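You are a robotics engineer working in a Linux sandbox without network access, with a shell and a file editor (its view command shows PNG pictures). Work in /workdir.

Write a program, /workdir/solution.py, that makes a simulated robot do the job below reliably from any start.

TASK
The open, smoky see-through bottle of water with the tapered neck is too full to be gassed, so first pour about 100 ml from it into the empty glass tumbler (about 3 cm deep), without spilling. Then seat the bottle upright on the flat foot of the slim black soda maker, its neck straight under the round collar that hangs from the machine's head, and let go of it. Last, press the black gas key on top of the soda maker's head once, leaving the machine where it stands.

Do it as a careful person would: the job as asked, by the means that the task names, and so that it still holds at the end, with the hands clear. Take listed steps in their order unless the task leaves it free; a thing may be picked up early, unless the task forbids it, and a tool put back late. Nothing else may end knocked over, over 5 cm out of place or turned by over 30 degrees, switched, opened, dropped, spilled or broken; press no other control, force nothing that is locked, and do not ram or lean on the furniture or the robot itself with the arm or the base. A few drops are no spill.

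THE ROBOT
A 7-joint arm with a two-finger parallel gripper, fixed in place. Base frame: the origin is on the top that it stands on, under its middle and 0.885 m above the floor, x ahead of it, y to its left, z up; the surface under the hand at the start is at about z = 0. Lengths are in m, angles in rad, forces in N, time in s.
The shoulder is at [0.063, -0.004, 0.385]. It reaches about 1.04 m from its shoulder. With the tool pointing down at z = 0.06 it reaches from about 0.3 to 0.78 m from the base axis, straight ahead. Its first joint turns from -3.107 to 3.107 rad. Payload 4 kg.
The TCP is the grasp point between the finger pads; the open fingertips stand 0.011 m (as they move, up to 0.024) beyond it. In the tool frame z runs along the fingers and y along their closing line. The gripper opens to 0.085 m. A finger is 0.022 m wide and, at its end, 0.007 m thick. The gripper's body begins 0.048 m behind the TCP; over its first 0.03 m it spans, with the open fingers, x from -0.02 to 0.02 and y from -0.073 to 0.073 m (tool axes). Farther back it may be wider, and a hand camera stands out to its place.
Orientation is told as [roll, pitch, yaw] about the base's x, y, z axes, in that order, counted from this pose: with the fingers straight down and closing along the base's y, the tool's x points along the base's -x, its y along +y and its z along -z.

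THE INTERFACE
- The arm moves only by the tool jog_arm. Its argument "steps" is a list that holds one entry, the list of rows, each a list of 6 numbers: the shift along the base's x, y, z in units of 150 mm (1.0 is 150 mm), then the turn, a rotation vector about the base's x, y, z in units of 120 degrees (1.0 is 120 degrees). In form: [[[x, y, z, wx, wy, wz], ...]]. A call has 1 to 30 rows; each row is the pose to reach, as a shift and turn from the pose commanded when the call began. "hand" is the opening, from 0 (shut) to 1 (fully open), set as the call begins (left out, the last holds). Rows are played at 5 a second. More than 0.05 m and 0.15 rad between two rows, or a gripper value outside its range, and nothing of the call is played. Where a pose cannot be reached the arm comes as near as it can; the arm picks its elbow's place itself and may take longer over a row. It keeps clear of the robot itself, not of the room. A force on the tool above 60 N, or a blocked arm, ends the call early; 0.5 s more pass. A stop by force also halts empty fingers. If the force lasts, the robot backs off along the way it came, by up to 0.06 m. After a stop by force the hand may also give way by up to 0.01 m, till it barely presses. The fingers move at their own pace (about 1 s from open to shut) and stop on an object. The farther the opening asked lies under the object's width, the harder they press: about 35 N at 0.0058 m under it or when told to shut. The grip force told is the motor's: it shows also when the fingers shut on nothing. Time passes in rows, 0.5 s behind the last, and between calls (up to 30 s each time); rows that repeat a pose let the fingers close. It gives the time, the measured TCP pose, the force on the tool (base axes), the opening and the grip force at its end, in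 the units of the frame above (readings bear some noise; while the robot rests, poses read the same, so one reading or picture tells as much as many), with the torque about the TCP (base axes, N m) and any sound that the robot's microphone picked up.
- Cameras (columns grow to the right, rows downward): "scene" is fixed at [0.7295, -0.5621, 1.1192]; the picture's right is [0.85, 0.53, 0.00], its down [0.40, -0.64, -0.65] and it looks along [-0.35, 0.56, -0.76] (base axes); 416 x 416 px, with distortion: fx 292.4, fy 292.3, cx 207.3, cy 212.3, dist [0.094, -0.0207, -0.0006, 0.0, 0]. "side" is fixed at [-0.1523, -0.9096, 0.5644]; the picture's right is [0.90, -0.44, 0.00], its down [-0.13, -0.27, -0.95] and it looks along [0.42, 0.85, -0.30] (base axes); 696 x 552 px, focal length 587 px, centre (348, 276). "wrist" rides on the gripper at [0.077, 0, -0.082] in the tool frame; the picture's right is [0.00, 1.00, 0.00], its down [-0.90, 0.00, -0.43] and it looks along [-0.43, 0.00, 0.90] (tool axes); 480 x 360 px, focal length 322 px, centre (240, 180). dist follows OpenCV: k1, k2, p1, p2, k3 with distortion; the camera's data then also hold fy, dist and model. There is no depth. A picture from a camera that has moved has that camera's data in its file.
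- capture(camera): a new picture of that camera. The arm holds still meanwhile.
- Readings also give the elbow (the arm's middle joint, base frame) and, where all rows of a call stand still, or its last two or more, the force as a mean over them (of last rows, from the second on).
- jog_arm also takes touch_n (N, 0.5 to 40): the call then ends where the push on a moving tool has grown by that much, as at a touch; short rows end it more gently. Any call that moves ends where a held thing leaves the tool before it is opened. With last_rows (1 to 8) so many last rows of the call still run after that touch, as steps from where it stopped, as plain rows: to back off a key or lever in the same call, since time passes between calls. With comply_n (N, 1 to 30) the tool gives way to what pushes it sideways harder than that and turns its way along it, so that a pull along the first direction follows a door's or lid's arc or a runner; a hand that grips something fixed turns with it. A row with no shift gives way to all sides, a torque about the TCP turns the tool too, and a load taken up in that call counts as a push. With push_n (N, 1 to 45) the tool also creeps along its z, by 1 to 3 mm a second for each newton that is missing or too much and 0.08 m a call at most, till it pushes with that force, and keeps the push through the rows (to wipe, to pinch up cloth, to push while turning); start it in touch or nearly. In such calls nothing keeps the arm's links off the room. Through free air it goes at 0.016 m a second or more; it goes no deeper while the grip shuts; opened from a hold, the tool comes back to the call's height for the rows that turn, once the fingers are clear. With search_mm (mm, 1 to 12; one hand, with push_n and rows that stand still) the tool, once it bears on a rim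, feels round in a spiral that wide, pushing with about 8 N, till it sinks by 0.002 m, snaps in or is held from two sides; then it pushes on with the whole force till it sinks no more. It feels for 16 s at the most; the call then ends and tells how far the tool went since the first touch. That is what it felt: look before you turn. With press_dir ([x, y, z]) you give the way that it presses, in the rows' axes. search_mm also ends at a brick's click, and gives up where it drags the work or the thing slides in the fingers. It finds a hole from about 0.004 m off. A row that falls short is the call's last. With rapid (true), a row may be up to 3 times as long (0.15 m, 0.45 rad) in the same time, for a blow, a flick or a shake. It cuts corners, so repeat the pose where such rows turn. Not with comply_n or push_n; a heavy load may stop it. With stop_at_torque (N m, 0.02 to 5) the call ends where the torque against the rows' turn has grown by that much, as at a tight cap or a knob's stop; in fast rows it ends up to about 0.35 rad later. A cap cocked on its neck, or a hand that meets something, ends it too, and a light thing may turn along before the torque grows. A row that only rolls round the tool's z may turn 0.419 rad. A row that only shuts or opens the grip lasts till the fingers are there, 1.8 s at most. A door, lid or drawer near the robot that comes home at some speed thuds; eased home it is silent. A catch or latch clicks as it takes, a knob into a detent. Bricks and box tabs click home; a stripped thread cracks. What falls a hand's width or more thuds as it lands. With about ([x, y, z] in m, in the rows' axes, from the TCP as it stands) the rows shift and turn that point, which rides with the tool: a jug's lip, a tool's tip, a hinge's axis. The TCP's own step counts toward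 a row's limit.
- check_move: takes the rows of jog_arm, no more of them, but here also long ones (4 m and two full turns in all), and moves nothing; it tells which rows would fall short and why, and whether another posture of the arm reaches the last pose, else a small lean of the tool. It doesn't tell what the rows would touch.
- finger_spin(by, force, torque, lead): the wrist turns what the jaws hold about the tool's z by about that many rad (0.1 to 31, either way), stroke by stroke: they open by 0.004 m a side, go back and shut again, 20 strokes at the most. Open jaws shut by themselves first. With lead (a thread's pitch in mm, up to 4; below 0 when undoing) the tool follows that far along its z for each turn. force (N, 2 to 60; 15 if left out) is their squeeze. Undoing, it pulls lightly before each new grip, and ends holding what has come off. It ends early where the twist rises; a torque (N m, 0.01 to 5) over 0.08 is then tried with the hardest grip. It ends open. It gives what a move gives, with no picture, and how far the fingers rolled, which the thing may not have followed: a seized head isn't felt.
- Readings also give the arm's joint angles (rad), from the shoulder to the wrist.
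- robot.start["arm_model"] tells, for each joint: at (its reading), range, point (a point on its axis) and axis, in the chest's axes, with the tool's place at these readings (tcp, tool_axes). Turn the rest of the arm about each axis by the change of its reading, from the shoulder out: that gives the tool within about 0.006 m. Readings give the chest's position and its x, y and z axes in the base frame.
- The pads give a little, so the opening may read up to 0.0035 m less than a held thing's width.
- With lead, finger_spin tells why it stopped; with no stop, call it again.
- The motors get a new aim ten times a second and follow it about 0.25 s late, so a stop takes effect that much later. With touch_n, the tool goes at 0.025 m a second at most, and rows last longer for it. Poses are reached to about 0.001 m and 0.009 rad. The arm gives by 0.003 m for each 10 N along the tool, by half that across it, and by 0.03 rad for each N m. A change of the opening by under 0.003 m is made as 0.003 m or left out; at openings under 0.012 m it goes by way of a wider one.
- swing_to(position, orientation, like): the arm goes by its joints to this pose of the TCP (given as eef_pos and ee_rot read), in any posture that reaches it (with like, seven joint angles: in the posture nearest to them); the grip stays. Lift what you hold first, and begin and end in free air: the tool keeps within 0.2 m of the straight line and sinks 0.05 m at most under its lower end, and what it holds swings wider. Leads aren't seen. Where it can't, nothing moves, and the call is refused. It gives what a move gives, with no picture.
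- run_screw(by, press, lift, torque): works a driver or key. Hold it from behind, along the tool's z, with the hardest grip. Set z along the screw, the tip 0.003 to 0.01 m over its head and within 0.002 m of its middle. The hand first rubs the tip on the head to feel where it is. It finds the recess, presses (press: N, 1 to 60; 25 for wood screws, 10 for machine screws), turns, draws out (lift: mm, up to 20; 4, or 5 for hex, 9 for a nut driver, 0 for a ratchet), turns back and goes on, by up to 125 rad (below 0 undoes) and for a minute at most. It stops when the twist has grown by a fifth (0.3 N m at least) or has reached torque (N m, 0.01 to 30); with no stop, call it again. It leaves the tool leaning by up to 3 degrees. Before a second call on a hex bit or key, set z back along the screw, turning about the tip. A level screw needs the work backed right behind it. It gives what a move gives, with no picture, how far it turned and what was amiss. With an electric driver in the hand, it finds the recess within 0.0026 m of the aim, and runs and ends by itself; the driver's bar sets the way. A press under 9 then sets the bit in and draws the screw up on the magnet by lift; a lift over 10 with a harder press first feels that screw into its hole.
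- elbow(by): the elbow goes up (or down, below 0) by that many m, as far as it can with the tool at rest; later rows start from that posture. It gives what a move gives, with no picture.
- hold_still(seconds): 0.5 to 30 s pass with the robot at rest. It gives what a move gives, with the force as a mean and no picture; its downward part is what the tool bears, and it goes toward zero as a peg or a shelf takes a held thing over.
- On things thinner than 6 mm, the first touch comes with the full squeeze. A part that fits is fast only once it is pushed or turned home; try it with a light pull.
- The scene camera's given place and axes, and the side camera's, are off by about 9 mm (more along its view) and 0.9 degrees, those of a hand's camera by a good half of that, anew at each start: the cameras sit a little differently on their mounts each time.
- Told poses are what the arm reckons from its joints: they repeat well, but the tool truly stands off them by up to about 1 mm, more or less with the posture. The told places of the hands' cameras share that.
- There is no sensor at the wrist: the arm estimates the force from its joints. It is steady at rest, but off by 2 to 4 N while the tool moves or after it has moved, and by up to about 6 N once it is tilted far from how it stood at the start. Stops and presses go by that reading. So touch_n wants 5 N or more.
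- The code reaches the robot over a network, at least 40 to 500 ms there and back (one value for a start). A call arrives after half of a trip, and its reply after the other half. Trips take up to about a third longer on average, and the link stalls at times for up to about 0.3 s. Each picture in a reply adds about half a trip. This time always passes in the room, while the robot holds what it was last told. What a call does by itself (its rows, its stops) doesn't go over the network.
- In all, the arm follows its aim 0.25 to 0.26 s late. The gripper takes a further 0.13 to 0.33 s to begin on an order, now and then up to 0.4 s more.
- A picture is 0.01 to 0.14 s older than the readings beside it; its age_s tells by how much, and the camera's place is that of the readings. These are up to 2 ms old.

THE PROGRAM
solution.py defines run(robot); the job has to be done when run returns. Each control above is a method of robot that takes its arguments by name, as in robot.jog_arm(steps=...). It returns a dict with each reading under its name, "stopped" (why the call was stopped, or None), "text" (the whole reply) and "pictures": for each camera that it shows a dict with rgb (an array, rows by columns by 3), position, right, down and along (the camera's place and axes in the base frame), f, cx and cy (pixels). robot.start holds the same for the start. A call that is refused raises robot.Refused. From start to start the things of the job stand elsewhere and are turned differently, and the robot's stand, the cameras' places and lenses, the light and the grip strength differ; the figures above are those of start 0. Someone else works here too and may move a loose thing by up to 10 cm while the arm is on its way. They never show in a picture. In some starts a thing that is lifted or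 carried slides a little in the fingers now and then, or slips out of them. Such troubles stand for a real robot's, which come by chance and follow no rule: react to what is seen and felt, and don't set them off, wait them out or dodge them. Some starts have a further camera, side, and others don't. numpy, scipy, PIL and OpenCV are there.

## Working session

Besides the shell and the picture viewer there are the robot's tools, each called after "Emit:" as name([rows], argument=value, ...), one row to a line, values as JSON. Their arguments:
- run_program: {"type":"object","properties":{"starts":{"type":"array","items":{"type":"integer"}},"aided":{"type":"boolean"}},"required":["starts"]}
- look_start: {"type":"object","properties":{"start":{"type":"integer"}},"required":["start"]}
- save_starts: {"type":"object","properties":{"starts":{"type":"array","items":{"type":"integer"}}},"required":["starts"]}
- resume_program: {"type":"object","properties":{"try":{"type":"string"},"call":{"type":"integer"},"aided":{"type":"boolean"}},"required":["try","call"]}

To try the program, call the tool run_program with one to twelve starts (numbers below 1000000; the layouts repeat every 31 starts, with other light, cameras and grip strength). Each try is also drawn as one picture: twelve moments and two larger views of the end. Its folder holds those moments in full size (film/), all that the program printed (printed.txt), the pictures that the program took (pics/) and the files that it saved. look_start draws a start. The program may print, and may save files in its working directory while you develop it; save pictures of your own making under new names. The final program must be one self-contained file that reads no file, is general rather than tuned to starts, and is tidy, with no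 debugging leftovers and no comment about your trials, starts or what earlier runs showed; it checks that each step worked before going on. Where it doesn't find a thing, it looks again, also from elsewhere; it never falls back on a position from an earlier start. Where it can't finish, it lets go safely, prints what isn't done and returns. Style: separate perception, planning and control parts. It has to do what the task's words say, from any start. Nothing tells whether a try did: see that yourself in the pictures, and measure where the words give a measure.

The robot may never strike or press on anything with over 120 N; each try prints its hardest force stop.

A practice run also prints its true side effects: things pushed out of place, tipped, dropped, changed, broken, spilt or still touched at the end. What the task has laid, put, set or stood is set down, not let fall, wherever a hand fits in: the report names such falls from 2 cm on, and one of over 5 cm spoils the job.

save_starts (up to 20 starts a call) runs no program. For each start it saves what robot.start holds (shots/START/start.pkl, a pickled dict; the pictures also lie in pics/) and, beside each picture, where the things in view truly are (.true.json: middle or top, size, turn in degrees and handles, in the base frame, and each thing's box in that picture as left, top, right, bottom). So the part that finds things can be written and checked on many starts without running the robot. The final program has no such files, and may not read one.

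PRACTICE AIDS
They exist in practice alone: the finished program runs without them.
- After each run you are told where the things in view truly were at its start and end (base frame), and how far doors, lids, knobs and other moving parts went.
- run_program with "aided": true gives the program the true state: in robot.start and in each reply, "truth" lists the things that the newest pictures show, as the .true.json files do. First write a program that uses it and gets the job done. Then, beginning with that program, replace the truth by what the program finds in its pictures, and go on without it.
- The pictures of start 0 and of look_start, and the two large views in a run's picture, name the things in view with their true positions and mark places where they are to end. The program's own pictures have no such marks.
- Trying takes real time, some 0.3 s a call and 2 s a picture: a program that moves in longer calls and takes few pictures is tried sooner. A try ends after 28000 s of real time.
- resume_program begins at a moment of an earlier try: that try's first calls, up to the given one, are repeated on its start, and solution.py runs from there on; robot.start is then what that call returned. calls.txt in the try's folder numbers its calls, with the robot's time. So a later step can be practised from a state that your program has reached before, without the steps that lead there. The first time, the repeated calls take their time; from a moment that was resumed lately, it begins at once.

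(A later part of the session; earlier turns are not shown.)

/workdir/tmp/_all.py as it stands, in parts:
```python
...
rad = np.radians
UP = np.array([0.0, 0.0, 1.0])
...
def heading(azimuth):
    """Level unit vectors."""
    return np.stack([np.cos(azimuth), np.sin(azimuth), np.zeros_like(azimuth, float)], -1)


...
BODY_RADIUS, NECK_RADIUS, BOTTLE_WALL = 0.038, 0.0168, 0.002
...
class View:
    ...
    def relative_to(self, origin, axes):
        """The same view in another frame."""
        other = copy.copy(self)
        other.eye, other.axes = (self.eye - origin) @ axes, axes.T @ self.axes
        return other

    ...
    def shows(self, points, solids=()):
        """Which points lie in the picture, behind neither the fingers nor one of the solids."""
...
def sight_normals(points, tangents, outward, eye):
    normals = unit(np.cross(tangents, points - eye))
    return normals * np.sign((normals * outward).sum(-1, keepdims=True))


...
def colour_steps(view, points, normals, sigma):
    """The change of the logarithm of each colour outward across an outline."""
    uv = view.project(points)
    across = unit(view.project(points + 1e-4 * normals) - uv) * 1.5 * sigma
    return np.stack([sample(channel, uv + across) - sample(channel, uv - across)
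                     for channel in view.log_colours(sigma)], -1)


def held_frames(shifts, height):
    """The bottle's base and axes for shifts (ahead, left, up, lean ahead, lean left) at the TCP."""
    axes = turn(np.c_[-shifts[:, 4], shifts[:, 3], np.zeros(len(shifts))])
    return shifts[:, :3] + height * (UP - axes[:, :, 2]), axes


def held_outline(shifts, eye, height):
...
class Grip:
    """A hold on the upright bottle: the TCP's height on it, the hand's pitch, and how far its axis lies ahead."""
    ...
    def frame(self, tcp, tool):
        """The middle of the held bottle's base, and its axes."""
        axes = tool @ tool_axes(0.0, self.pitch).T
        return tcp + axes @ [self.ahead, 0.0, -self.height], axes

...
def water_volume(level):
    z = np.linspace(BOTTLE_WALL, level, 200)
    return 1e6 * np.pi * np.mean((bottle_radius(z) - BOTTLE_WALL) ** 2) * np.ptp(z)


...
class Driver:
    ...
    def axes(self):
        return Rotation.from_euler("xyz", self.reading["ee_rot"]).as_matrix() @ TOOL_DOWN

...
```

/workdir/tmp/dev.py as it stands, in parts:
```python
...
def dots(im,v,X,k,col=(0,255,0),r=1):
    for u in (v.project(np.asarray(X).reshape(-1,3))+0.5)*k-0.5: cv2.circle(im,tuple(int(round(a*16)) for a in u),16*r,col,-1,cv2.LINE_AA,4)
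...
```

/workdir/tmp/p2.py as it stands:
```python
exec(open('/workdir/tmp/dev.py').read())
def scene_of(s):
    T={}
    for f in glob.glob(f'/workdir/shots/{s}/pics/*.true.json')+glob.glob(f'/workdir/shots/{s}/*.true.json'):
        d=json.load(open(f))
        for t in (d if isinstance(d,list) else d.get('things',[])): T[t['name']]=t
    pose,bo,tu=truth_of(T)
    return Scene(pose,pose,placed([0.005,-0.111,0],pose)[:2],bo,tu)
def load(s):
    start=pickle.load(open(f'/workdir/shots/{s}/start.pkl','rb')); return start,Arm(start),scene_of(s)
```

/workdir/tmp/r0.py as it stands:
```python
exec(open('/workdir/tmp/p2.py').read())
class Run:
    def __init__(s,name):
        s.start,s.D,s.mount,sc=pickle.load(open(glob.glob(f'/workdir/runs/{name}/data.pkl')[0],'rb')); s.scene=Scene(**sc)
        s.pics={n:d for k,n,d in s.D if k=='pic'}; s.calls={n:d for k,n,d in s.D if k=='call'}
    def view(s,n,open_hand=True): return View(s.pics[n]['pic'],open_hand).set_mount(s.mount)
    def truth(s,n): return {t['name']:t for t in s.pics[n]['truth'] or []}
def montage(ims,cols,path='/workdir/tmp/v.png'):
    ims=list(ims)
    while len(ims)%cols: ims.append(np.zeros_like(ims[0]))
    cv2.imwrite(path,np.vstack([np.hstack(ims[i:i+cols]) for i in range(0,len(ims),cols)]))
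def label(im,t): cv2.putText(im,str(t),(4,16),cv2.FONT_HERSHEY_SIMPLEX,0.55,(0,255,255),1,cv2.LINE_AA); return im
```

View /workdir/tmp/v.png

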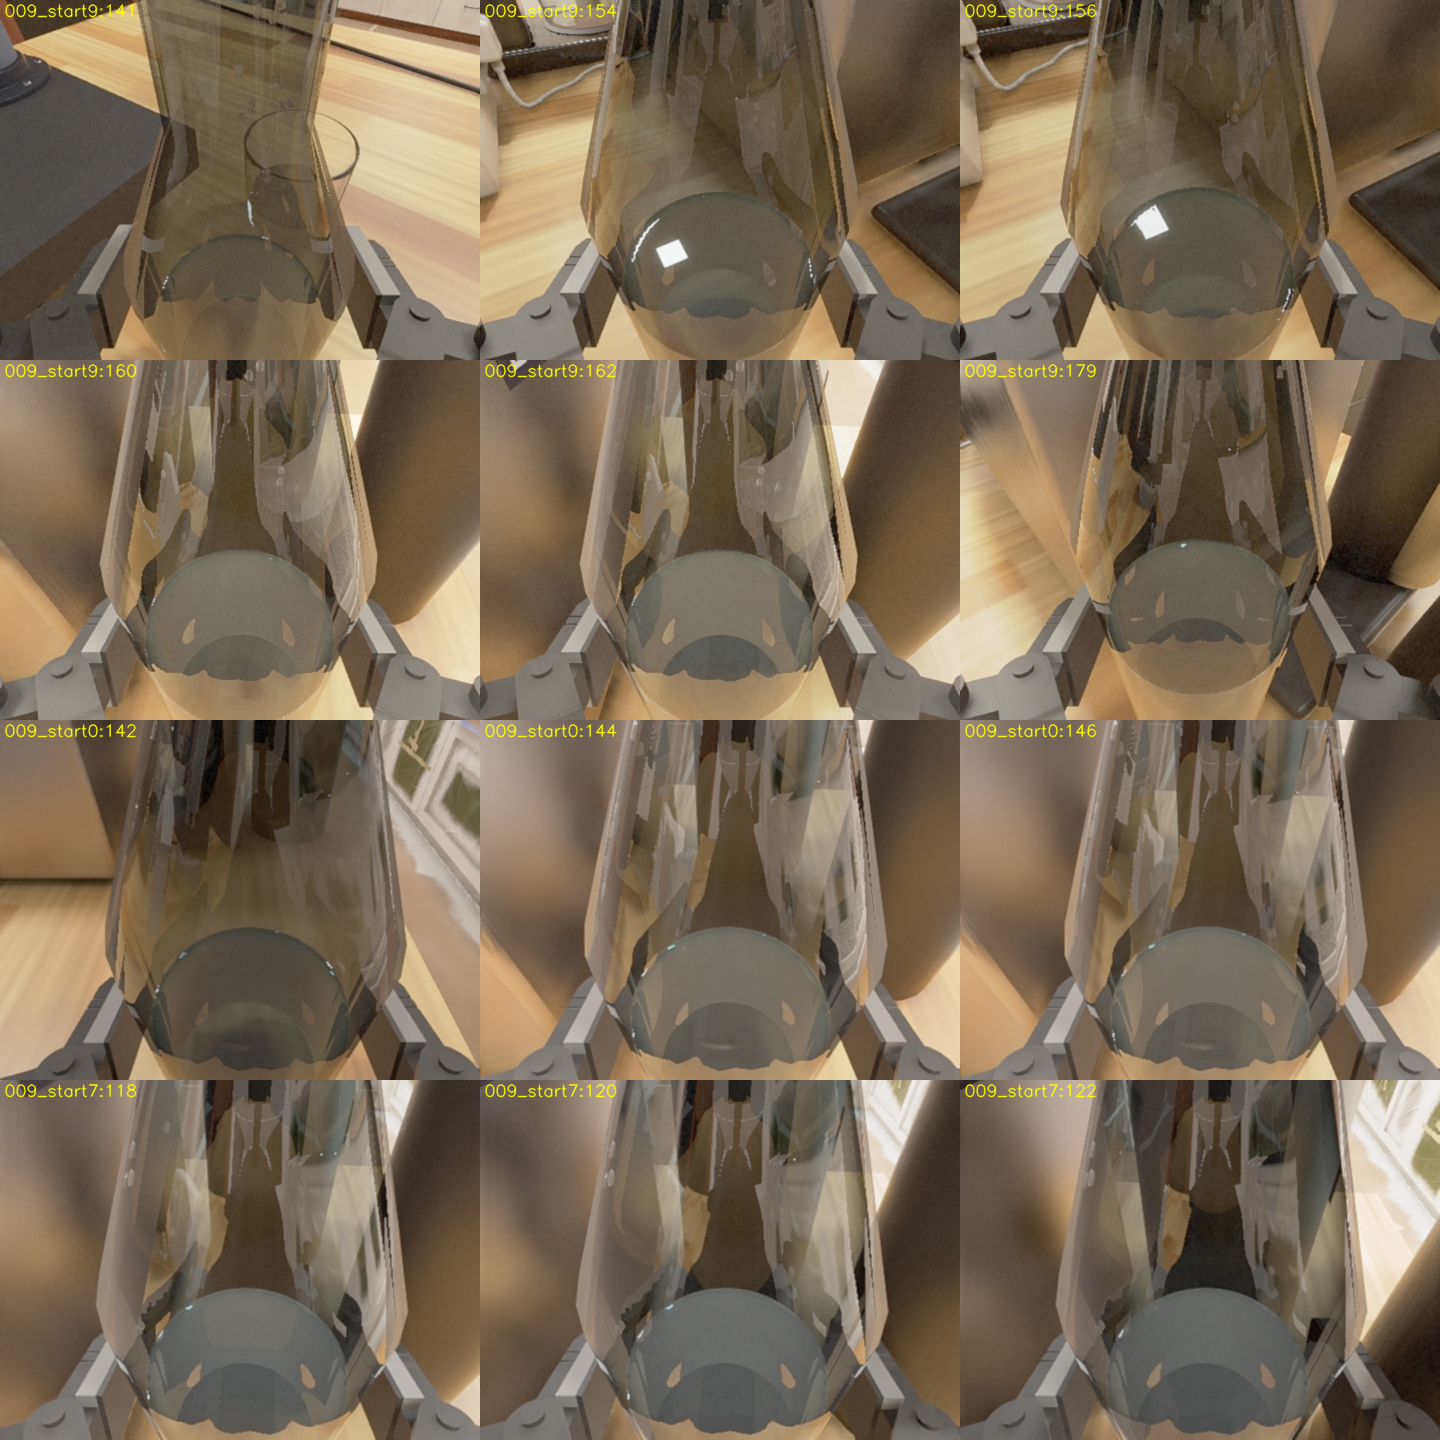

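```bash
cd /workdir && cat > tmp/h1.py <<'EOF'
exec(open('/workdir/tmp/r0.py').read())
import re
def held_set(names):
    out=[]
    for name in names:
        R=Run(name); level=None; lv={}
        for line in open(f'/workdir/runs/{name}/log.txt'):
            m=re.search(r'< water += ([0-9.]+)',line)
            if m: level=brentq(lambda l: water_volume(l)-float(m.group(1)),0.02,0.2)
            m=re.search(r'#(\d+) picture',line)
            if m: lv[int(m.group(1))]=level
        first=[v for v in lv.values() if v][0]
        for n,d in R.pics.items():
            if not d['grip']: continue
            T=R.truth(n).get('soda bottle')
            if T is None: continue
            g=Grip(**d['grip']); base,axes=g.frame(d['tcp'],d['axes'])
            c=(np.array(T['centre'])-base)@axes-[0,0,0.111]
            tilt=np.degrees(np.arccos(min(axes[2,2],1)))
            out.append(dict(name=name,n=n,grip=g,view=R.view(n,False),base=base,axes=axes,c=c,tilt=tilt,ttilt=T['tilt'],level=lv[n] or first,tcp=d['tcp'],tool=d['axes'],yaw=T.get('yaw'),op=R.calls.get(n-1,{}).get('opening'),gf=R.calls.get(n-1,{}).get('grip_force')))
    return out
if __name__=='__main__' and len(sys.argv)>1 and sys.argv[1]=='list':
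    for h in held_set(['008_start0','009_start0','009_start7','009_start9']):
        g=h['grip']
        print(h['name'],h['n'],'grip %.4f %.1f %.4f'%(g.height,np.degrees(g.pitch),g.ahead),'c',np.round(h['c']*1000,1),'tilt %.1f true %s'%(h['tilt'],h['ttilt']),'lev %.4f'%h['level'],h['op'],h['gf'])
EOF
python tmp/h1.py list
```

```text
008_start0 38 grip 0.0920 13.0 0.0000 c [ 0.2 -0.1 -0.6] tilt 0.1 true 0 lev 0.1172 0.074 34.2
008_start0 40 grip 0.0920 13.0 0.0000 c [ 0.  -0.7 -0.9] tilt 0.2 true 0 lev 0.1172 0.074 34.1
008_start0 42 grip 0.0920 13.0 0.0000 c [ 0.1 -0.8 -0.5] tilt 0.1 true 1 lev 0.1172 0.074 34.5
008_start0 44 grip 0.0920 13.0 0.0000 c [-0.3 -0.1 -0.4] tilt 0.3 true 0 lev 0.1172 0.074 34.4
008_start0 46 grip 0.0920 13.0 0.0000 c [ 0.1 -0.7 -1. ] tilt 0.3 true 0 lev 0.1172 0.074 33.7
008_start0 69 grip 0.0920 13.0 0.0000 c [  0.2  -1.  -16.4] tilt 0.1 true 0 lev 0.1175 0.0748 34.6
008_start0 78 grip 0.0920 13.0 0.0000 c [ 1.5 -1.1  0.3] tilt 0.4 true 0 lev 0.1175 0.0744 34.4
008_start0 80 grip 0.0920 13.0 0.0000 c [ 0.7 -1.  -2.6] tilt 0.2 true 0 lev 0.1175 0.0744 34.7
008_start0 82 grip 0.0954 13.0 0.0006 c [ 0.3 -0.5  1.3] tilt 0.2 true 0 lev 0.1175 0.0744 34.7
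008_start0 84 grip 0.0954 13.0 0.0006 c [ 0.6 -0.6  0.4] tilt 56.1 true 56 lev 0.1175 0.0744 34.7
008_start0 90 grip 0.0954 13.0 0.0006 c [ 0.1 -1.4  0.1] tilt 55.9 true 56 lev 0.1175 0.0744 34.3
008_start0 93 grip 0.0954 13.0 0.0006 c [ 0.1 -0.9  0.7] tilt 0.2 true 0 lev 0.1175 0.0744 34.0
008_start0 95 grip 0.0954 13.0 0.0006 c [ 0.  -0.8  1. ] tilt 0.2 true 0 lev 0.1175 0.0744 34.6
008_start0 113 grip 0.0920 13.0 0.0000 c [ 1.7 -0.4 -0. ] tilt 0.1 true 0 lev 0.0995 0.074 34.5
008_start0 115 grip 0.0920 13.0 0.0000 c [ 1.4 -0.7  0. ] tilt 0.4 true 1 lev 0.0995 0.074 34.0
008_start0 117 grip 0.0920 13.0 0.0000 c [ 1.7 -1.2 -0.7] tilt 55.8 true 56 lev 0.0995 0.074 34.4
008_start0 123 grip 0.0920 13.0 0.0000 c [ 0.4 -1.4 -1.3] tilt 56.3 true 56 lev 0.0995 0.0732 32.0
008_start0 126 grip 0.0920 13.0 0.0000 c [ 0.1 -1.  -0.1] tilt 0.5 true 1 lev 0.0995 0.0732 32.1
008_start0 128 grip 0.0920 13.0 0.0000 c [-0.2 -1.  -0.9] tilt 0.2 true 1 lev 0.0995 0.0732 32.2
008_start0 150 grip 0.0920 13.0 0.0000 c [-0.7 -0.4 -0.7] tilt 0.1 true 0 lev 0.0910 0.0744 34.2
008_start0 152 grip 0.0920 13.0 0.0000 c [-1.1 -1.1 -3.1] tilt 0.2 true 0 lev 0.0910 0.0744 34.5
008_start0 154 grip 0.0973 15.1 -0.0001 c [ 0.1 -0.2  1.8] tilt 0.5 true 2 lev 0.0910 0.0744 34.9
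008_start0 156 grip 0.0973 15.1 -0.0001 c [-0.8 -0.2  2.3] tilt 0.2 true 2 lev 0.0910 0.0744 34.5
008_start0 158 grip 0.0973 15.1 -0.0001 c [-0.3 -0.7  2.3] tilt 0.1 true 2 lev 0.0910 0.0744 34.4
008_start0 160 grip 0.0973 15.1 -0.0001 c [-0.1 -0.3  1.6] tilt 0.2 true 2 lev 0.0910 0.0744 34.5
008_start0 170 grip 0.0920 13.0 0.0000 c [  0.2  -0.2 -15.3] tilt 0.2 true 0 lev 0.0910 0.0748 34.3
008_start0 172 grip 0.1107 14.4 0.0003 c [-0.5 -0.   3.9] tilt 0.2 true 2 lev 0.0910 0.0748 34.5
008_start0 174 grip 0.1107 14.4 0.0003 c [-0.  -0.2  3.9] tilt 0.1 true 2 lev 0.0910 0.0748 34.9
008_start0 184 grip 0.0920 13.0 0.0000 c [-0.1 -0.   0.3] tilt 0.1 true 0 lev 0.0910 0.0744 34.5
008_start0 186 grip 0.0920 13.0 0.0000 c [ 0.1 -0.7  0.8] tilt 0.1 true 0 lev 0.0910 0.0744 34.0
008_start0 232 grip 0.0920 13.0 0.0000 c [ 0.7 -0.2 -0.3] tilt 0.2 true 0 lev 0.0910 0.0744 34.1
008_start0 234 grip 0.0920 13.0 0.0000 c [ 0.2 -0.5  0.1] tilt 0.2 true 0 lev 0.0910 0.0744 34.4
008_start0 244 grip 0.0920 13.0 0.0000 c [ 0.5 -0.4  0.2] tilt 0.1 true 1 lev 0.0910 0.0744 34.4
008_start0 246 grip 0.0920 13.0 0.0000 c [ -3.2  -0.2 -16.6] tilt 0.5 true 0 lev 0.0910 0.074 34.1
008_start0 248 grip 0.1118 14.0 -0.0031 c [ -3.4   0.2 -12.9] tilt 0.2 true 1 lev 0.0910 0.074 34.2
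008_start0 259 grip 0.0920 13.0 0.0000 c [-5.3 -0.8  0.8] tilt 0.4 true 1 lev 0.0910 0.0732 33.8
008_start0 261 grip 0.0925 14.5 -0.0043 c [-0.3 -0.6  1.4] tilt 0.1 true 2 lev 0.0910 0.0732 34.3
008_start0 263 grip 0.0925 14.5 -0.0043 c [-0.8 -0.1  1.4] tilt 0.2 true 2 lev 0.0910 0.0732 34.2
009_start0 40 grip 0.1000 18.0 0.0080 c [-0.5  0.1  0.4] tilt 0.3 true 1 lev 0.1170 0.074 34.8
009_start0 42 grip 0.1000 18.0 0.0080 c [-0.6 -0.1 -7.8] tilt 0.3 true 3 lev 0.1170 0.0732 32.7
009_start0 44 grip 0.1086 22.8 0.0096 c [-1.9 -1.1  0.4] tilt 0.1 true 2 lev 0.1170 0.0732 32.1
009_start0 46 grip 0.1086 22.8 0.0096 c [-1.3 -0.5 -2.8] tilt 0.3 true 1 lev 0.1170 0.0732 31.8
009_start0 48 grip 0.1116 24.6 0.0087 c [-0.2 -0.3  0.2] tilt 0.1 true 0 lev 0.1170 0.0732 32.4
009_start0 50 grip 0.1116 24.6 0.0087 c [0.3 0.1 0.5] tilt 0.1 true 0 lev 0.1170 0.0732 32.6
009_start0 82 grip 0.0830 13.0 0.0080 c [ 0.  -1.  -0.7] tilt 0.2 true 1 lev 0.1170 0.0728 34.6
009_start0 84 grip 0.0830 13.0 0.0080 c [ 0.7 -0.8 -0.7] tilt 0.1 true 0 lev 0.1170 0.0728 34.5
009_start0 86 grip 0.0830 13.0 0.0080 c [-0.1 -1.7 -1. ] tilt 55.9 true 56 lev 0.1170 0.0728 35.3
009_start0 92 grip 0.0830 13.0 0.0080 c [ 0.5 -1.2 -1.5] tilt 56.3 true 56 lev 0.1170 0.0728 34.6
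009_start0 106 grip 0.0830 13.0 0.0080 c [ 0.6 -0.6  0. ] tilt 0.1 true 0 lev 0.0967 0.0728 34.5
009_start0 108 grip 0.0830 13.0 0.0080 c [ 0.7 -0.7  0.1] tilt 0.3 true 1 lev 0.0967 0.0728 34.3
009_start0 110 grip 0.0830 13.0 0.0080 c [-0.6 -1.3 -6.4] tilt 55.7 true 55 lev 0.0967 0.0728 34.5
009_start0 116 grip 0.0899 17.0 0.0091 c [ 0.1 -1.1  0. ] tilt 55.9 true 56 lev 0.0967 0.0728 34.6
009_start0 136 grip 0.1000 18.0 0.0080 c [ 0.9 -0.4  0.1] tilt 0.2 true 0 lev 0.0905 0.074 34.3
009_start0 138 grip 0.1000 18.0 0.0080 c [ 0.7 -0.5  0.1] tilt 0.2 true 0 lev 0.0905 0.074 34.9
009_start0 140 grip 0.1000 18.0 0.0080 c [ 0.1 -0.5  0.9] tilt 0.3 true 0 lev 0.0905 0.074 34.0
009_start0 142 grip 0.1000 18.0 0.0080 c [0.4 0.  0.3] tilt 0.4 true 0 lev 0.0905 0.074 33.8
009_start0 144 grip 0.1000 18.0 0.0080 c [ 0.6 -0.6  1.1] tilt 0.1 true 0 lev 0.0905 0.074 34.4
009_start0 146 grip 0.1000 18.0 0.0080 c [0.8 0.2 0.7] tilt 0.0 true 0 lev 0.0905 0.074 35.0
009_start0 158 grip 0.1000 18.0 0.0080 c [-5.  -0.5 -0.7] tilt 0.1 true 0 lev 0.0905 0.0744 34.4
009_start0 174 grip 0.1000 18.0 0.0080 c [ 1.3  0.1 -0.9] tilt 0.1 true 0 lev 0.0905 0.074 35.2
009_start0 176 grip 0.1000 18.0 0.0080 c [ 2.  -0.4 -0.5] tilt 0.3 true 1 lev 0.0905 0.074 34.8
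009_start0 178 grip 0.1000 18.0 0.0080 c [ 1.9 -0.6 -1. ] tilt 0.2 true 0 lev 0.0905 0.074 34.4
009_start0 180 grip 0.1000 18.0 0.0080 c [ 1.8 -0.2 -0.3] tilt 0.2 true 0 lev 0.0905 0.074 34.4
009_start0 192 grip 0.1000 18.0 0.0080 c [-0.6 -0.4  0.1] tilt 0.3 true 1 lev 0.0905 0.0732 34.2
009_start0 194 grip 0.1000 18.0 0.0080 c [ 0.1 -0.4  0.1] tilt 0.4 true 0 lev 0.0905 0.0732 34.9
009_start0 196 grip 0.1000 18.0 0.0080 c [-1.2 -0.6  0.2] tilt 0.2 true 0 lev 0.0905 0.0732 34.8
009_start0 198 grip 0.1093 20.3 0.0086 c [-0.5  0.1  9.7] tilt 0.2 true 2 lev 0.0905 0.0732 34.5
009_start0 200 grip 0.1093 20.3 0.0086 c [-0.1 -0.4  9.2] tilt 0.4 true 3 lev 0.0905 0.0732 34.8
009_start0 212 grip 0.1000 18.0 0.0080 c [ 0.1 -0.9  0.4] tilt 0.1 true 0 lev 0.0905 0.0732 33.8
009_start0 214 grip 0.1000 18.0 0.0080 c [ 1.1 -0.1 -0.2] tilt 0.1 true 0 lev 0.0905 0.0732 34.6
009_start0 216 grip 0.1000 18.0 0.0080 c [ 0.8 -0.2  0.1] tilt 0.2 true 0 lev 0.0905 0.0732 34.0
009_start0 218 grip 0.1000 18.0 0.0080 c [ 0.8 -0.9  0.1] tilt 0.2 true 0 lev 0.0905 0.0732 33.9
009_start0 220 grip 0.1096 24.0 0.0122 c [-1.8 -0.2  8.7] tilt 0.1 true 6 lev 0.0905 0.0732 34.3
009_start0 222 grip 0.1096 24.0 0.0122 c [-2.4  0.   7.9] tilt 0.4 true 3 lev 0.0905 0.0732 34.9
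009_start0 224 grip 0.1096 24.0 0.0122 c [-3.7 -0.6  7.8] tilt 1.5 true 14 lev 0.0905 0.0732 34.1
009_start0 237 grip 0.1000 18.0 0.0080 c [-11.2  -0.4   9.3] tilt 0.3 true 11 lev 0.0905 0.0728 34.8
009_start0 239 grip 0.0892 11.4 0.0046 c [-9.2 -0.2 -1.4] tilt 0.3 true 17 lev 0.0905 0.0728 35.0
009_start0 241 grip 0.0923 12.2 0.0040 c [-8.9 -0.1  1.4] tilt 0.4 true 17 lev 0.0905 0.0728 34.6
009_start0 243 grip 0.0923 12.2 0.0040 c [-8.1 -0.7 -0.3] tilt 0.2 true 15 lev 0.0905 0.0728 34.4
009_start0 245 grip 0.0923 12.2 0.0040 c [-7.7 -0.4 -0.9] tilt 0.2 true 15 lev 0.0905 0.0728 34.2
009_start0 247 grip 0.0923 12.2 0.0040 c [-7.7 -0.7 -1.3] tilt 0.5 true 15 lev 0.0905 0.0728 34.2
009_start0 249 grip 0.0923 12.2 0.0040 c [-8.8 -0.4 -1.1] tilt 0.2 true 15 lev 0.0905 0.0728 34.1
009_start7 36 grip 0.1000 18.0 0.0080 c [ 0.9 -0.5  0.9] tilt 0.3 true 0 lev 0.1180 0.0732 37.7
009_start7 38 grip 0.1000 18.0 0.0080 c [1.4 0.2 0.8] tilt 0.1 true 0 lev 0.1180 0.0732 37.2
009_start7 60 grip 0.0830 13.0 0.0080 c [ 0.3 -0.7 -0.4] tilt 0.3 true 1 lev 0.1180 0.0744 37.8
009_start7 62 grip 0.0830 13.0 0.0080 c [ 0.6  0.4 -0.3] tilt 0.2 true 0 lev 0.1180 0.0744 37.4
009_start7 64 grip 0.0830 13.0 0.0080 c [ 0.5 -0.6 -0.3] tilt 55.7 true 55 lev 0.1180 0.0744 37.7
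009_start7 70 grip 0.0830 13.0 0.0080 c [ 0.4 -1.  -0.6] tilt 56.1 true 56 lev 0.1180 0.0744 37.8
009_start7 84 grip 0.0830 13.0 0.0080 c [-0.6  0.5  0.8] tilt 0.2 true 0 lev 0.0980 0.0741 37.6
009_start7 86 grip 0.0830 13.0 0.0080 c [-0.9  0.3  0.8] tilt 0.2 true 0 lev 0.0980 0.0741 37.2
009_start7 88 grip 0.0830 13.0 0.0080 c [-0.5 -0.4  0.2] tilt 55.9 true 56 lev 0.0980 0.0741 37.5
009_start7 94 grip 0.0830 13.0 0.0080 c [-0.4 -0.2  0.4] tilt 56.4 true 56 lev 0.0980 0.0741 37.6
009_start7 110 grip 0.1000 18.0 0.0080 c [-0.9 -0.7  0.1] tilt 0.2 true 0 lev 0.0898 0.0744 38.2
009_start7 112 grip 0.1000 18.0 0.0080 c [-0.7  0.3 -0.6] tilt 0.2 true 0 lev 0.0898 0.0744 37.6
009_start7 114 grip 0.1000 18.0 0.0080 c [-0.4  0.  -0.4] tilt 0.2 true 0 lev 0.0898 0.0744 37.6
009_start7 116 grip 0.1000 18.0 0.0080 c [-0.9 -0.1 -0.6] tilt 0.2 true 0 lev 0.0898 0.0744 37.0
009_start7 118 grip 0.1000 18.0 0.0080 c [-0.6  0.6  0.2] tilt 0.1 true 0 lev 0.0898 0.0744 37.1
009_start7 120 grip 0.1000 18.0 0.0080 c [-0.4  0.5 -0.8] tilt 0.0 true 0 lev 0.0898 0.0744 36.8
009_start7 122 grip 0.1000 18.0 0.0080 c [-1.3  0.3 -0.8] tilt 0.2 true 0 lev 0.0898 0.0744 36.9
009_start9 35 grip 0.1000 18.0 0.0080 c [ 0.7 -0.1  0.8] tilt 0.2 true 0 lev 0.1180 0.0737 26.8
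009_start9 37 grip 0.1000 18.0 0.0080 c [0.5 0.4 0.4] tilt 0.1 true 0 lev 0.1180 0.0737 26.9
009_start9 39 grip 0.1000 18.0 0.0080 c [ 1.3 -0.1 -3.4] tilt 0.1 true 1 lev 0.1180 0.0731 25.2
009_start9 41 grip 0.1029 18.2 0.0088 c [ 0.5 -0.2 -1.7] tilt 0.4 true 2 lev 0.1180 0.0731 25.5
009_start9 82 grip 0.0830 13.0 0.0080 c [  1.4   0.1 -15.2] tilt 0.1 true 0 lev 0.1180 0.0748 4.8
009_start9 111 grip 0.0830 13.0 0.0080 c [ 1.3 -0.2 -0.1] tilt 0.2 true 0 lev 0.1182 0.0745 27.0
009_start9 113 grip 0.0830 13.0 0.0080 c [ 2.3 -0.9  0.1] tilt 0.3 true 0 lev 0.1182 0.0745 26.8
009_start9 115 grip 0.0830 13.0 0.0080 c [ 2.4 -0.2 -0.5] tilt 55.9 true 56 lev 0.1182 0.0745 26.7
009_start9 121 grip 0.0830 13.0 0.0080 c [2.4 0.1 0.4] tilt 56.4 true 56 lev 0.1182 0.0745 25.8
009_start9 139 grip 0.1000 18.0 0.0080 c [ -0.2  -0.5 -13.7] tilt 0.2 true 0 lev 0.0953 0.0751 26.6
009_start9 141 grip 0.1142 20.2 0.0080 c [ -3.6  -0.3 -15.6] tilt 0.4 true 0 lev 0.0953 0.0751 26.8
009_start9 150 grip 0.1000 18.0 0.0080 c [1.6 0.  0.4] tilt 0.1 true 0 lev 0.0953 0.0745 26.4
009_start9 152 grip 0.1000 18.0 0.0080 c [1.7 0.1 0.7] tilt 0.0 true 0 lev 0.0953 0.0745 26.7
009_start9 154 grip 0.1000 18.0 0.0080 c [ 0.6  0.3 -1.1] tilt 0.0 true 0 lev 0.0953 0.0745 25.5
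009_start9 156 grip 0.1081 23.0 0.0094 c [ 0.  -0.4  6.3] tilt 0.0 true 5 lev 0.0953 0.0745 25.6
009_start9 158 grip 0.1081 23.0 0.0094 c [-0.5 -0.1  5. ] tilt 0.3 true 5 lev 0.0953 0.0737 24.3
009_start9 160 grip 0.1081 23.0 0.0094 c [-0.8 -0.2  4.9] tilt 0.3 true 5 lev 0.0953 0.0737 24.1
009_start9 162 grip 0.1081 23.0 0.0094 c [-0.9 -0.3  5.6] tilt 0.3 true 4 lev 0.0953 0.0737 24.1
009_start9 179 grip 0.1000 18.0 0.0080 c [8.8 0.2 0. ] tilt 0.5 true 1 lev 0.0953 0.0731 26.6
009_start9 181 grip 0.1110 13.2 0.0134 c [ 1.9  0.1 12.9] tilt 0.1 true 5 lev 0.0953 0.0731 26.2
009_start9 183 grip 0.1110 13.2 0.0134 c [ 2.2 -0.1 12.6] tilt 0.3 true 5 lev 0.0953 0.0731 26.9
009_start9 213 grip 0.1000 18.0 0.0080 c [  7.1   0.8 -15.9] tilt 0.1 true 0 lev 0.0953 0.0745 26.1
009_start9 240 grip 0.1000 18.0 0.0080 c [ 9.3  0.3 -1.1] tilt 0.5 true 1 lev 0.0953 0.0739 26.5
009_start9 242 grip 0.1121 12.9 0.0148 c [ 2.8  0.4 12.7] tilt 0.2 true 5 lev 0.0953 0.0739 26.7
009_start9 244 grip 0.1095 14.3 0.0170 c [0.  0.1 9.6] tilt 0.5 true 4 lev 0.0953 0.0739 26.4
009_start9 246 grip 0.1095 14.3 0.0170 c [3.7 0.1 8.7] tilt 0.3 true 1 lev 0.0953 0.0725 26.6
009_start9 248 grip 0.1060 15.7 0.0191 c [ 2.5 -0.2  5. ] tilt 0.2 true 0 lev 0.0953 0.0725 26.7
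009_start9 250 grip 0.1060 15.7 0.0191 c [2.4 0.  4.7] tilt 0.2 true 0 lev 0.0953 0.0725 26.7
009_start9 252 grip 0.1060 15.7 0.0191 c [7.7 0.1 2.1] tilt 0.5 true 4 lev 0.0953 0.0708 21.6
009_start9 254 grip 0.1060 15.7 0.0191 c [7.  0.  2.2] tilt 0.2 true 4 lev 0.0953 0.0708 22.2
009_start9 256 grip 0.1060 15.7 0.0191 c [7.6 0.5 2.2] tilt 0.3 true 4 lev 0.0953 0.0708 21.7
009_start9 307 grip 0.1000 18.0 0.0080 c [ 6.5 -0.2 -0.9] tilt 0.2 true 0 lev 0.0953 0.0731 26.3
009_start9 309 grip 0.1114 15.0 0.0135 c [ 0.8  0.6 10.7] tilt 0.3 true 3 lev 0.0953 0.0731 26.6
009_start9 311 grip 0.1114 15.0 0.0135 c [ 0.5  0.4 11.6] tilt 0.3 true 3 lev 0.0953 0.0731 25.9
009_start9 338 grip 0.1000 18.0 0.0080 c [-0.7 -0.1 -0.3] tilt 0.2 true 0 lev 0.0953 0.0739 26.7
009_start9 340 grip 0.1000 18.0 0.0080 c [-1.   0.9 -2.8] tilt 0.1 true 0 lev 0.0953 0.0731 25.0
009_start9 342 grip 0.1074 20.7 0.0087 c [-1.3  0.1  4.7] tilt 0.4 true 2 lev 0.0953 0.0731 24.3
009_start9 344 grip 0.1074 20.7 0.0087 c [-0.6  0.2  5.2] tilt 0.2 true 3 lev 0.0953 0.0731 24.9
009_start9 346 grip 0.1074 20.7 0.0087 c [-1.1 -0.1  5. ] tilt 0.2 true 3 lev 0.0953 0.0731 24.9
009_start9 348 grip 0.1074 20.7 0.0087 c [-1.7 -0.4  4.4] tilt 0.2 true 2 lev 0.0953 0.0731 24.1
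009_start9 350 grip 0.1074 20.7 0.0087 c [-1.6 -0.2  5.3] tilt 0.3 true 2 lev 0.0953 0.0731 24.2
```

```bash
cd /workdir && cat > tmp/h2.py <<'EOF'
exec(open('/workdir/tmp/h1.py').read().split("if __name__")[0])
H=held_set(['008_start0','009_start0','009_start7','009_start9'])
sel=[h for h in H if h['tilt']>30]
ims=[label(up(h['view'],1,0.55),f"{h['name']}:{h['n']}") for h in sel[:12]]
montage(ims,3)
EOF
python tmp/h2.py
```

```text
(no output)
```

View /workdir/tmp/v.png

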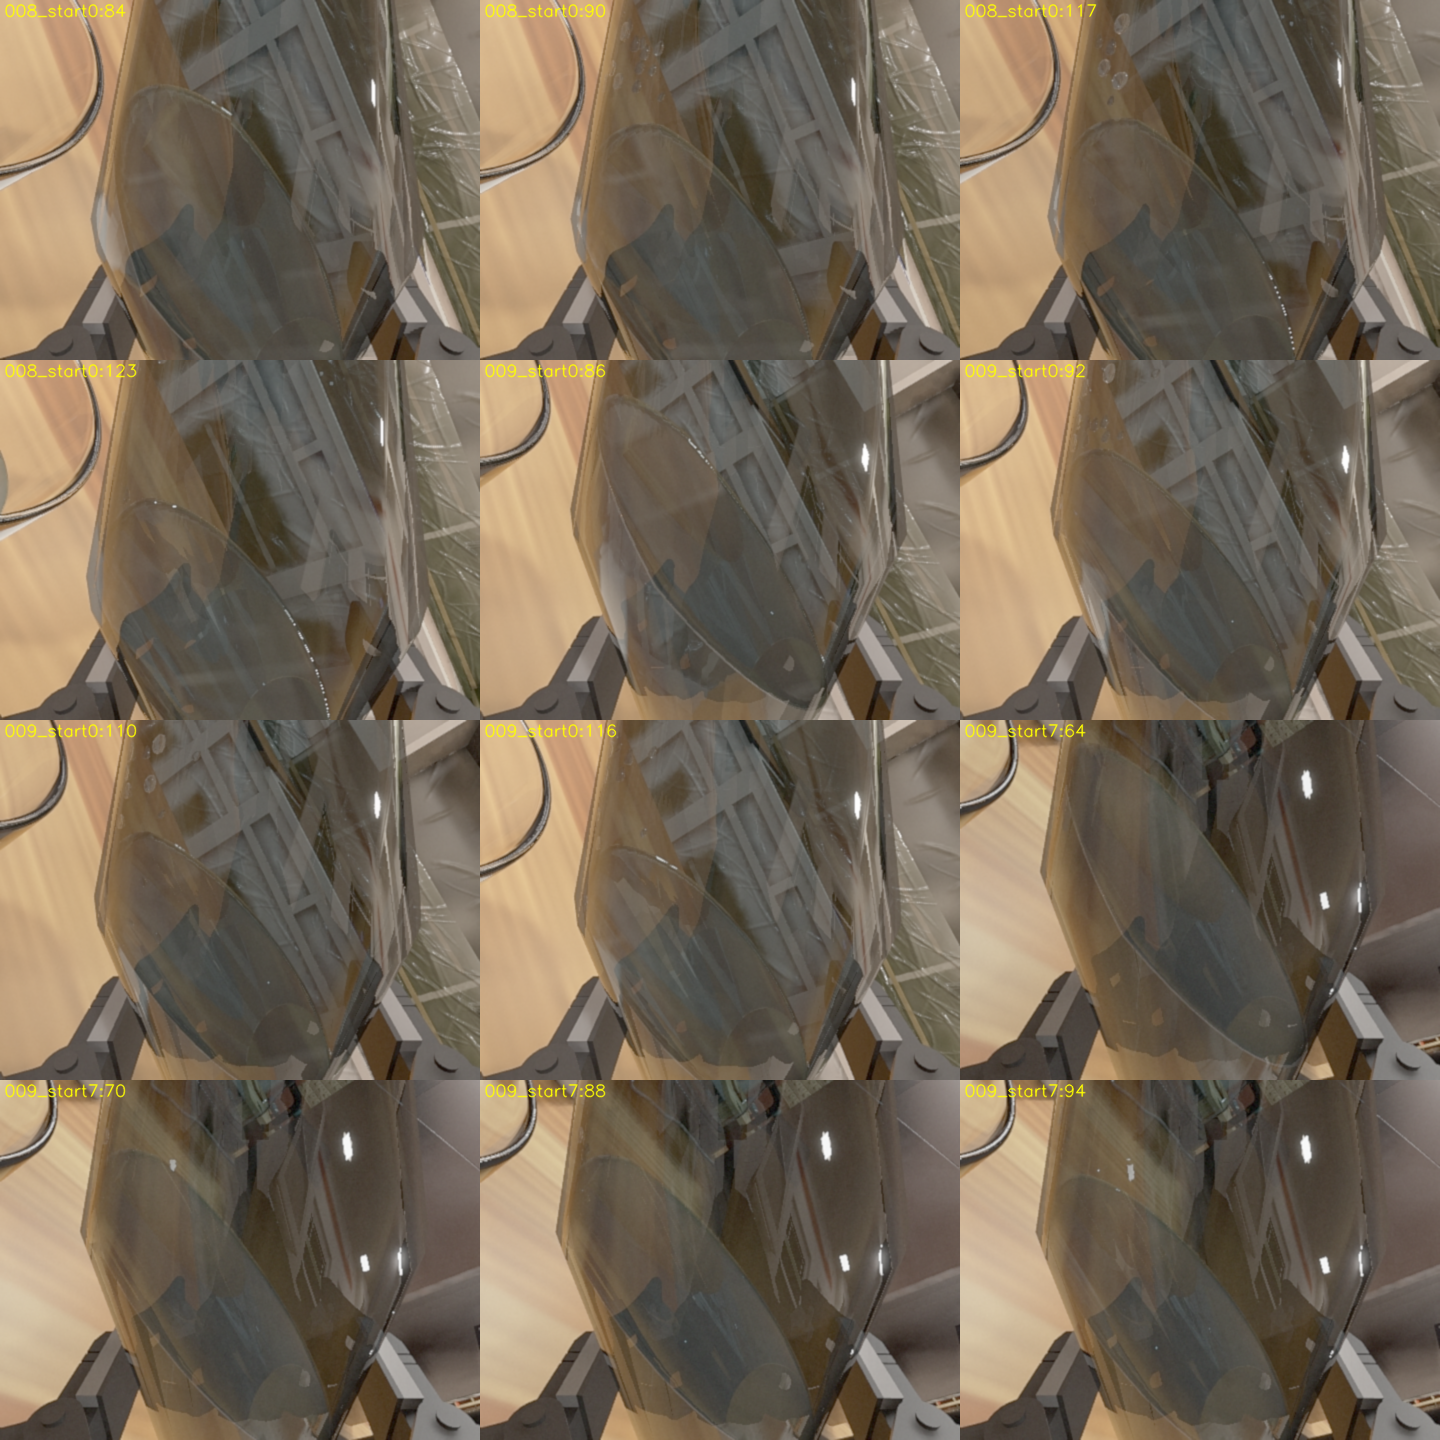

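```bash
cd /workdir && cat > tmp/h3.py <<'EOF'
exec(open('/workdir/tmp/h1.py').read().split("if __name__")[0])
import multiprocessing as mp
P=dict(sat=0.15,bsat=0.2,bw=0.5,neg=0.8,shore=0.7,un=0.04)
for a in sys.argv[1:]:
    if '=' in a: k,v=a.split('='); P[k]=float(v)
def shore_strength(view,centres,radius,degrees,sigma):
    toward=np.arctan2(view.eye[1]-centres[:,1:2],view.eye[0]-centres[:,:1])
    outward=heading(toward+rad(degrees)); points=centres[:,None]+np.reshape(radius,(-1,1,1))*outward
    steps=colour_steps(view,points,sight_normals(points,np.cross(UP,outward),outward,view.eye),sigma)
    warmer=np.clip((steps[...,0]-steps[...,2])/0.15,-0.3,1); other=np.minimum(np.linalg.norm(steps,axis=-1)/0.3,1)
    return ((warmer+other)*view.shows(points)).mean(1)/2
def find_held2(view,height,level=None):
    spread=np.array([0.006,0.001,0.03,0.15,0.01])
    def scores(shifts,sigma):
        points,normals,used=held_outline(shifts,view.eye,height)
        used&=view.shows(points)
        steps=colour_steps(view,points,normals,sigma)
        beyond=colour_steps(view,points+0.0008*sigma*normals,normals,sigma)
        edge=(np.minimum(np.linalg.norm(steps,axis=-1)/P['sat'],1)*np.where(steps.sum(-1)>0,1,P['neg'])
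              -P['bw']*np.minimum(np.linalg.norm(beyond,axis=-1)/P['bsat'],1))
        unmoved=np.exp(-0.5*((shifts/[0.003,0.002,0.002,0.03,0.01])**2).sum(1))
        s=(edge*used).sum(1)/(used.sum(1)+6)-0.02*((shifts/spread)**2).sum(1)+P['un']*unmoved
        if level is not None:
            base,axes=held_frames(shifts,height)
            s=s+P['shore']*shore_strength(view,base+level*axes[:,:,2],BODY_RADIUS-BOTTLE_WALL,np.linspace(115,245,27),sigma)
        return s
    rng=np.random.default_rng(0)
    shifts=np.array(list(itertools.product(np.arange(-0.009,0.01,0.003),[0.0],np.arange(-0.036,0.0151,0.0015),np.arange(-0.24,0.241,0.02),[0.0])))
    step=np.array([0.001,0.0005,0.001,0.012,0.005])
    for sigma,keep,size in ((3.0,60,1.0),(2.0,40,0.7),(1.2,20,0.4),(1.2,10,0.25)):
        best=shifts[np.argsort(-scores(shifts,sigma))[:keep]]
        shifts=np.vstack([best,np.repeat(best,40,0)+rng.normal(0,size*step,(40*keep,5))])
    final=scores(shifts,1.2)
    return shifts[np.argmax(final)],final.max()
H=held_set(['008_start0','009_start0','009_start7','009_start9'])
def one(i):
    h=H[i]; g=h['grip']; t=time.process_time()
    s,sc=find_held2(h['view'].relative_to(h['base'],h['axes']),g.height,h['level'] if h['tilt']<10 else None)
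    b,ax=held_frames(s[None],g.height); c=b[0]+0.111*ax[0,:,2]-[0,0,0.111]
    tilt=np.degrees(np.arccos(min(1,(h['axes']@ax[0,:,2])[2])))
    return s,sc,c-h['c'],tilt,time.process_time()-t
if __name__=='__main__':
    cv2.setNumThreads(1)
    with mp.Pool() as p: res=p.map(one,range(len(H)))
    E=[]
    for h,(s,sc,e,tilt,t) in zip(H,res):
        bad=np.abs(e).max()>0.003 or abs(tilt-h['ttilt'])>2.5
        E.append([*(e*1000),tilt-h['ttilt'],sc])
        if bad or 'all' in sys.argv: print(h['name'],h['n'],'c',np.round(h['c']*1000,1),'err',np.round(e*1000,1),'lean %.1f tilt %.1f true %s sc %.2f'%(np.degrees(s[3]),tilt,h['ttilt'],sc))
    E=np.array(E); print(len(E),'median',np.median(E,0),'mad',np.median(np.abs(E-np.median(E,0)),0),'min sc',np.sort(E[:,4])[:5],'t',t)
EOF
nproc; time python tmp/h3.py
```

```text
2
008_start0 93 c [ 0.1 -0.9  0.7] err [  0.9   1.4 -18.9] lean -2.1 tilt 2.2 true 0 sc 1.18
008_start0 95 c [ 0.  -0.8  1. ] err [ -3.1   1.1 -15.6] lean -9.1 tilt 9.1 true 0 sc 1.13
008_start0 126 c [ 0.1 -1.  -0.1] err [-4.6  1.8 -6.3] lean -4.8 tilt 4.8 true 1 sc 1.25
008_start0 128 c [-0.2 -1.  -0.9] err [-4.7  1.6 -5.8] lean -4.4 tilt 4.4 true 1 sc 1.28
008_start0 152 c [-1.1 -1.1 -3.1] err [ 0.3  1.6 -2.8] lean -2.5 tilt 2.6 true 0 sc 1.40
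009_start0 220 c [-1.8 -0.2  8.7] err [ 1.1  0.  -3.8] lean 3.9 tilt 4.0 true 6 sc 1.22
009_start0 237 c [-11.2  -0.4   9.3] err [ 8.4  0.4 -4.3] lean -1.8 tilt 1.7 true 11 sc 1.10
009_start0 239 c [-9.2 -0.2 -1.4] err [ 9.   1.4 -2.4] lean -0.2 tilt 0.0 true 17 sc 1.02
009_start0 241 c [-8.9 -0.1  1.4] err [8.8 1.8 0. ] lean 0.7 tilt 0.6 true 17 sc 1.06
009_start0 243 c [-8.1 -0.7 -0.3] err [ 9.2  1.9 -2.1] lean -1.0 tilt 0.9 true 15 sc 1.17
009_start0 245 c [-7.7 -0.4 -0.9] err [ 8.8  0.9 -1.8] lean 1.8 tilt 1.9 true 15 sc 1.12
009_start0 249 c [-8.8 -0.4 -1.1] err [8.4 1.8 0.4] lean 1.7 tilt 2.0 true 15 sc 1.05
009_start9 39 c [ 1.3 -0.1 -3.4] err [ 0.5  1.2 -1. ] lean -4.1 tilt 4.1 true 1 sc 1.28
009_start9 158 c [-0.5 -0.1  5. ] err [ 1.5  0.3 -5.6] lean -3.5 tilt 3.3 true 5 sc 1.26
009_start9 183 c [ 2.2 -0.1 12.6] err [-0.2 -0.1 -0.7] lean -8.5 tilt 8.6 true 5 sc 1.16
009_start9 242 c [ 2.8  0.4 12.7] err [-0.6  0.4 -0.9] lean -7.8 tilt 7.7 true 5 sc 1.22
009_start9 246 c [3.7 0.1 8.7] err [-0.3 -0.4 -0.6] lean -4.0 tilt 3.8 true 1 sc 1.19
009_start9 248 c [ 2.5 -0.2  5. ] err [-1.1  0.2 -0.4] lean -2.9 tilt 2.9 true 0 sc 1.18
009_start9 252 c [7.7 0.1 2.1] err [-1.4  0.  -0.8] lean -1.2 tilt 1.0 true 4 sc 1.13
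140 median [ 0.1019  0.7241 -0.8013  0.4327  1.277 ] mad [0.5155 0.5077 0.49   0.6819 0.0615] min sc [0.611  0.6211 0.6272 0.6407 0.6485] t 0.4448166029999996
real	0m32.788s
user	0m57.884s
sys	0m4.176s
```

```bash
cd /workdir && cat > tmp/h4.py <<'EOF'
src=open('/workdir/tmp/h3.py').read().split("if __name__")
exec(src[0]+"if __name__"+src[1])  if len(src)>2 else exec(src[0])
ims=[]
for a in sys.argv[2:]:
    if ':' not in a: continue
    name,n=a.split(':'); h=[h for h in H if h['name']==name and h['n']==int(n)][0]; g=h['grip']
    v=h['view'].relative_to(h['base'],h['axes'])
    s,sc=find_held2(v,g.height,h['level'] if h['tilt']<10 else None)
    im=up(v,1.5,0.6); p,_,u=held_outline(s[None],v.eye,g.height); dots(im,v,p[u],1.5)
    b,ax=held_frames(s[None],g.height); dots(im,v,b+h['level']*ax[0,:,2]+0.036*heading(rad(np.arange(0,360,8))),1.5,(0,0,255))
    ims.append(label(im,f"{a} {np.round(s[:3]*1000,1)} {np.degrees(s[3]):.1f} {sc:.2f}"))
montage(ims,int(sys.argv[1]))
EOF
python tmp/h4.py 2 009_start0:237 009_start0:243 009_start9:158 009_start9:183 009_start9:39 009_start0:220
```

```text
(no output)
```

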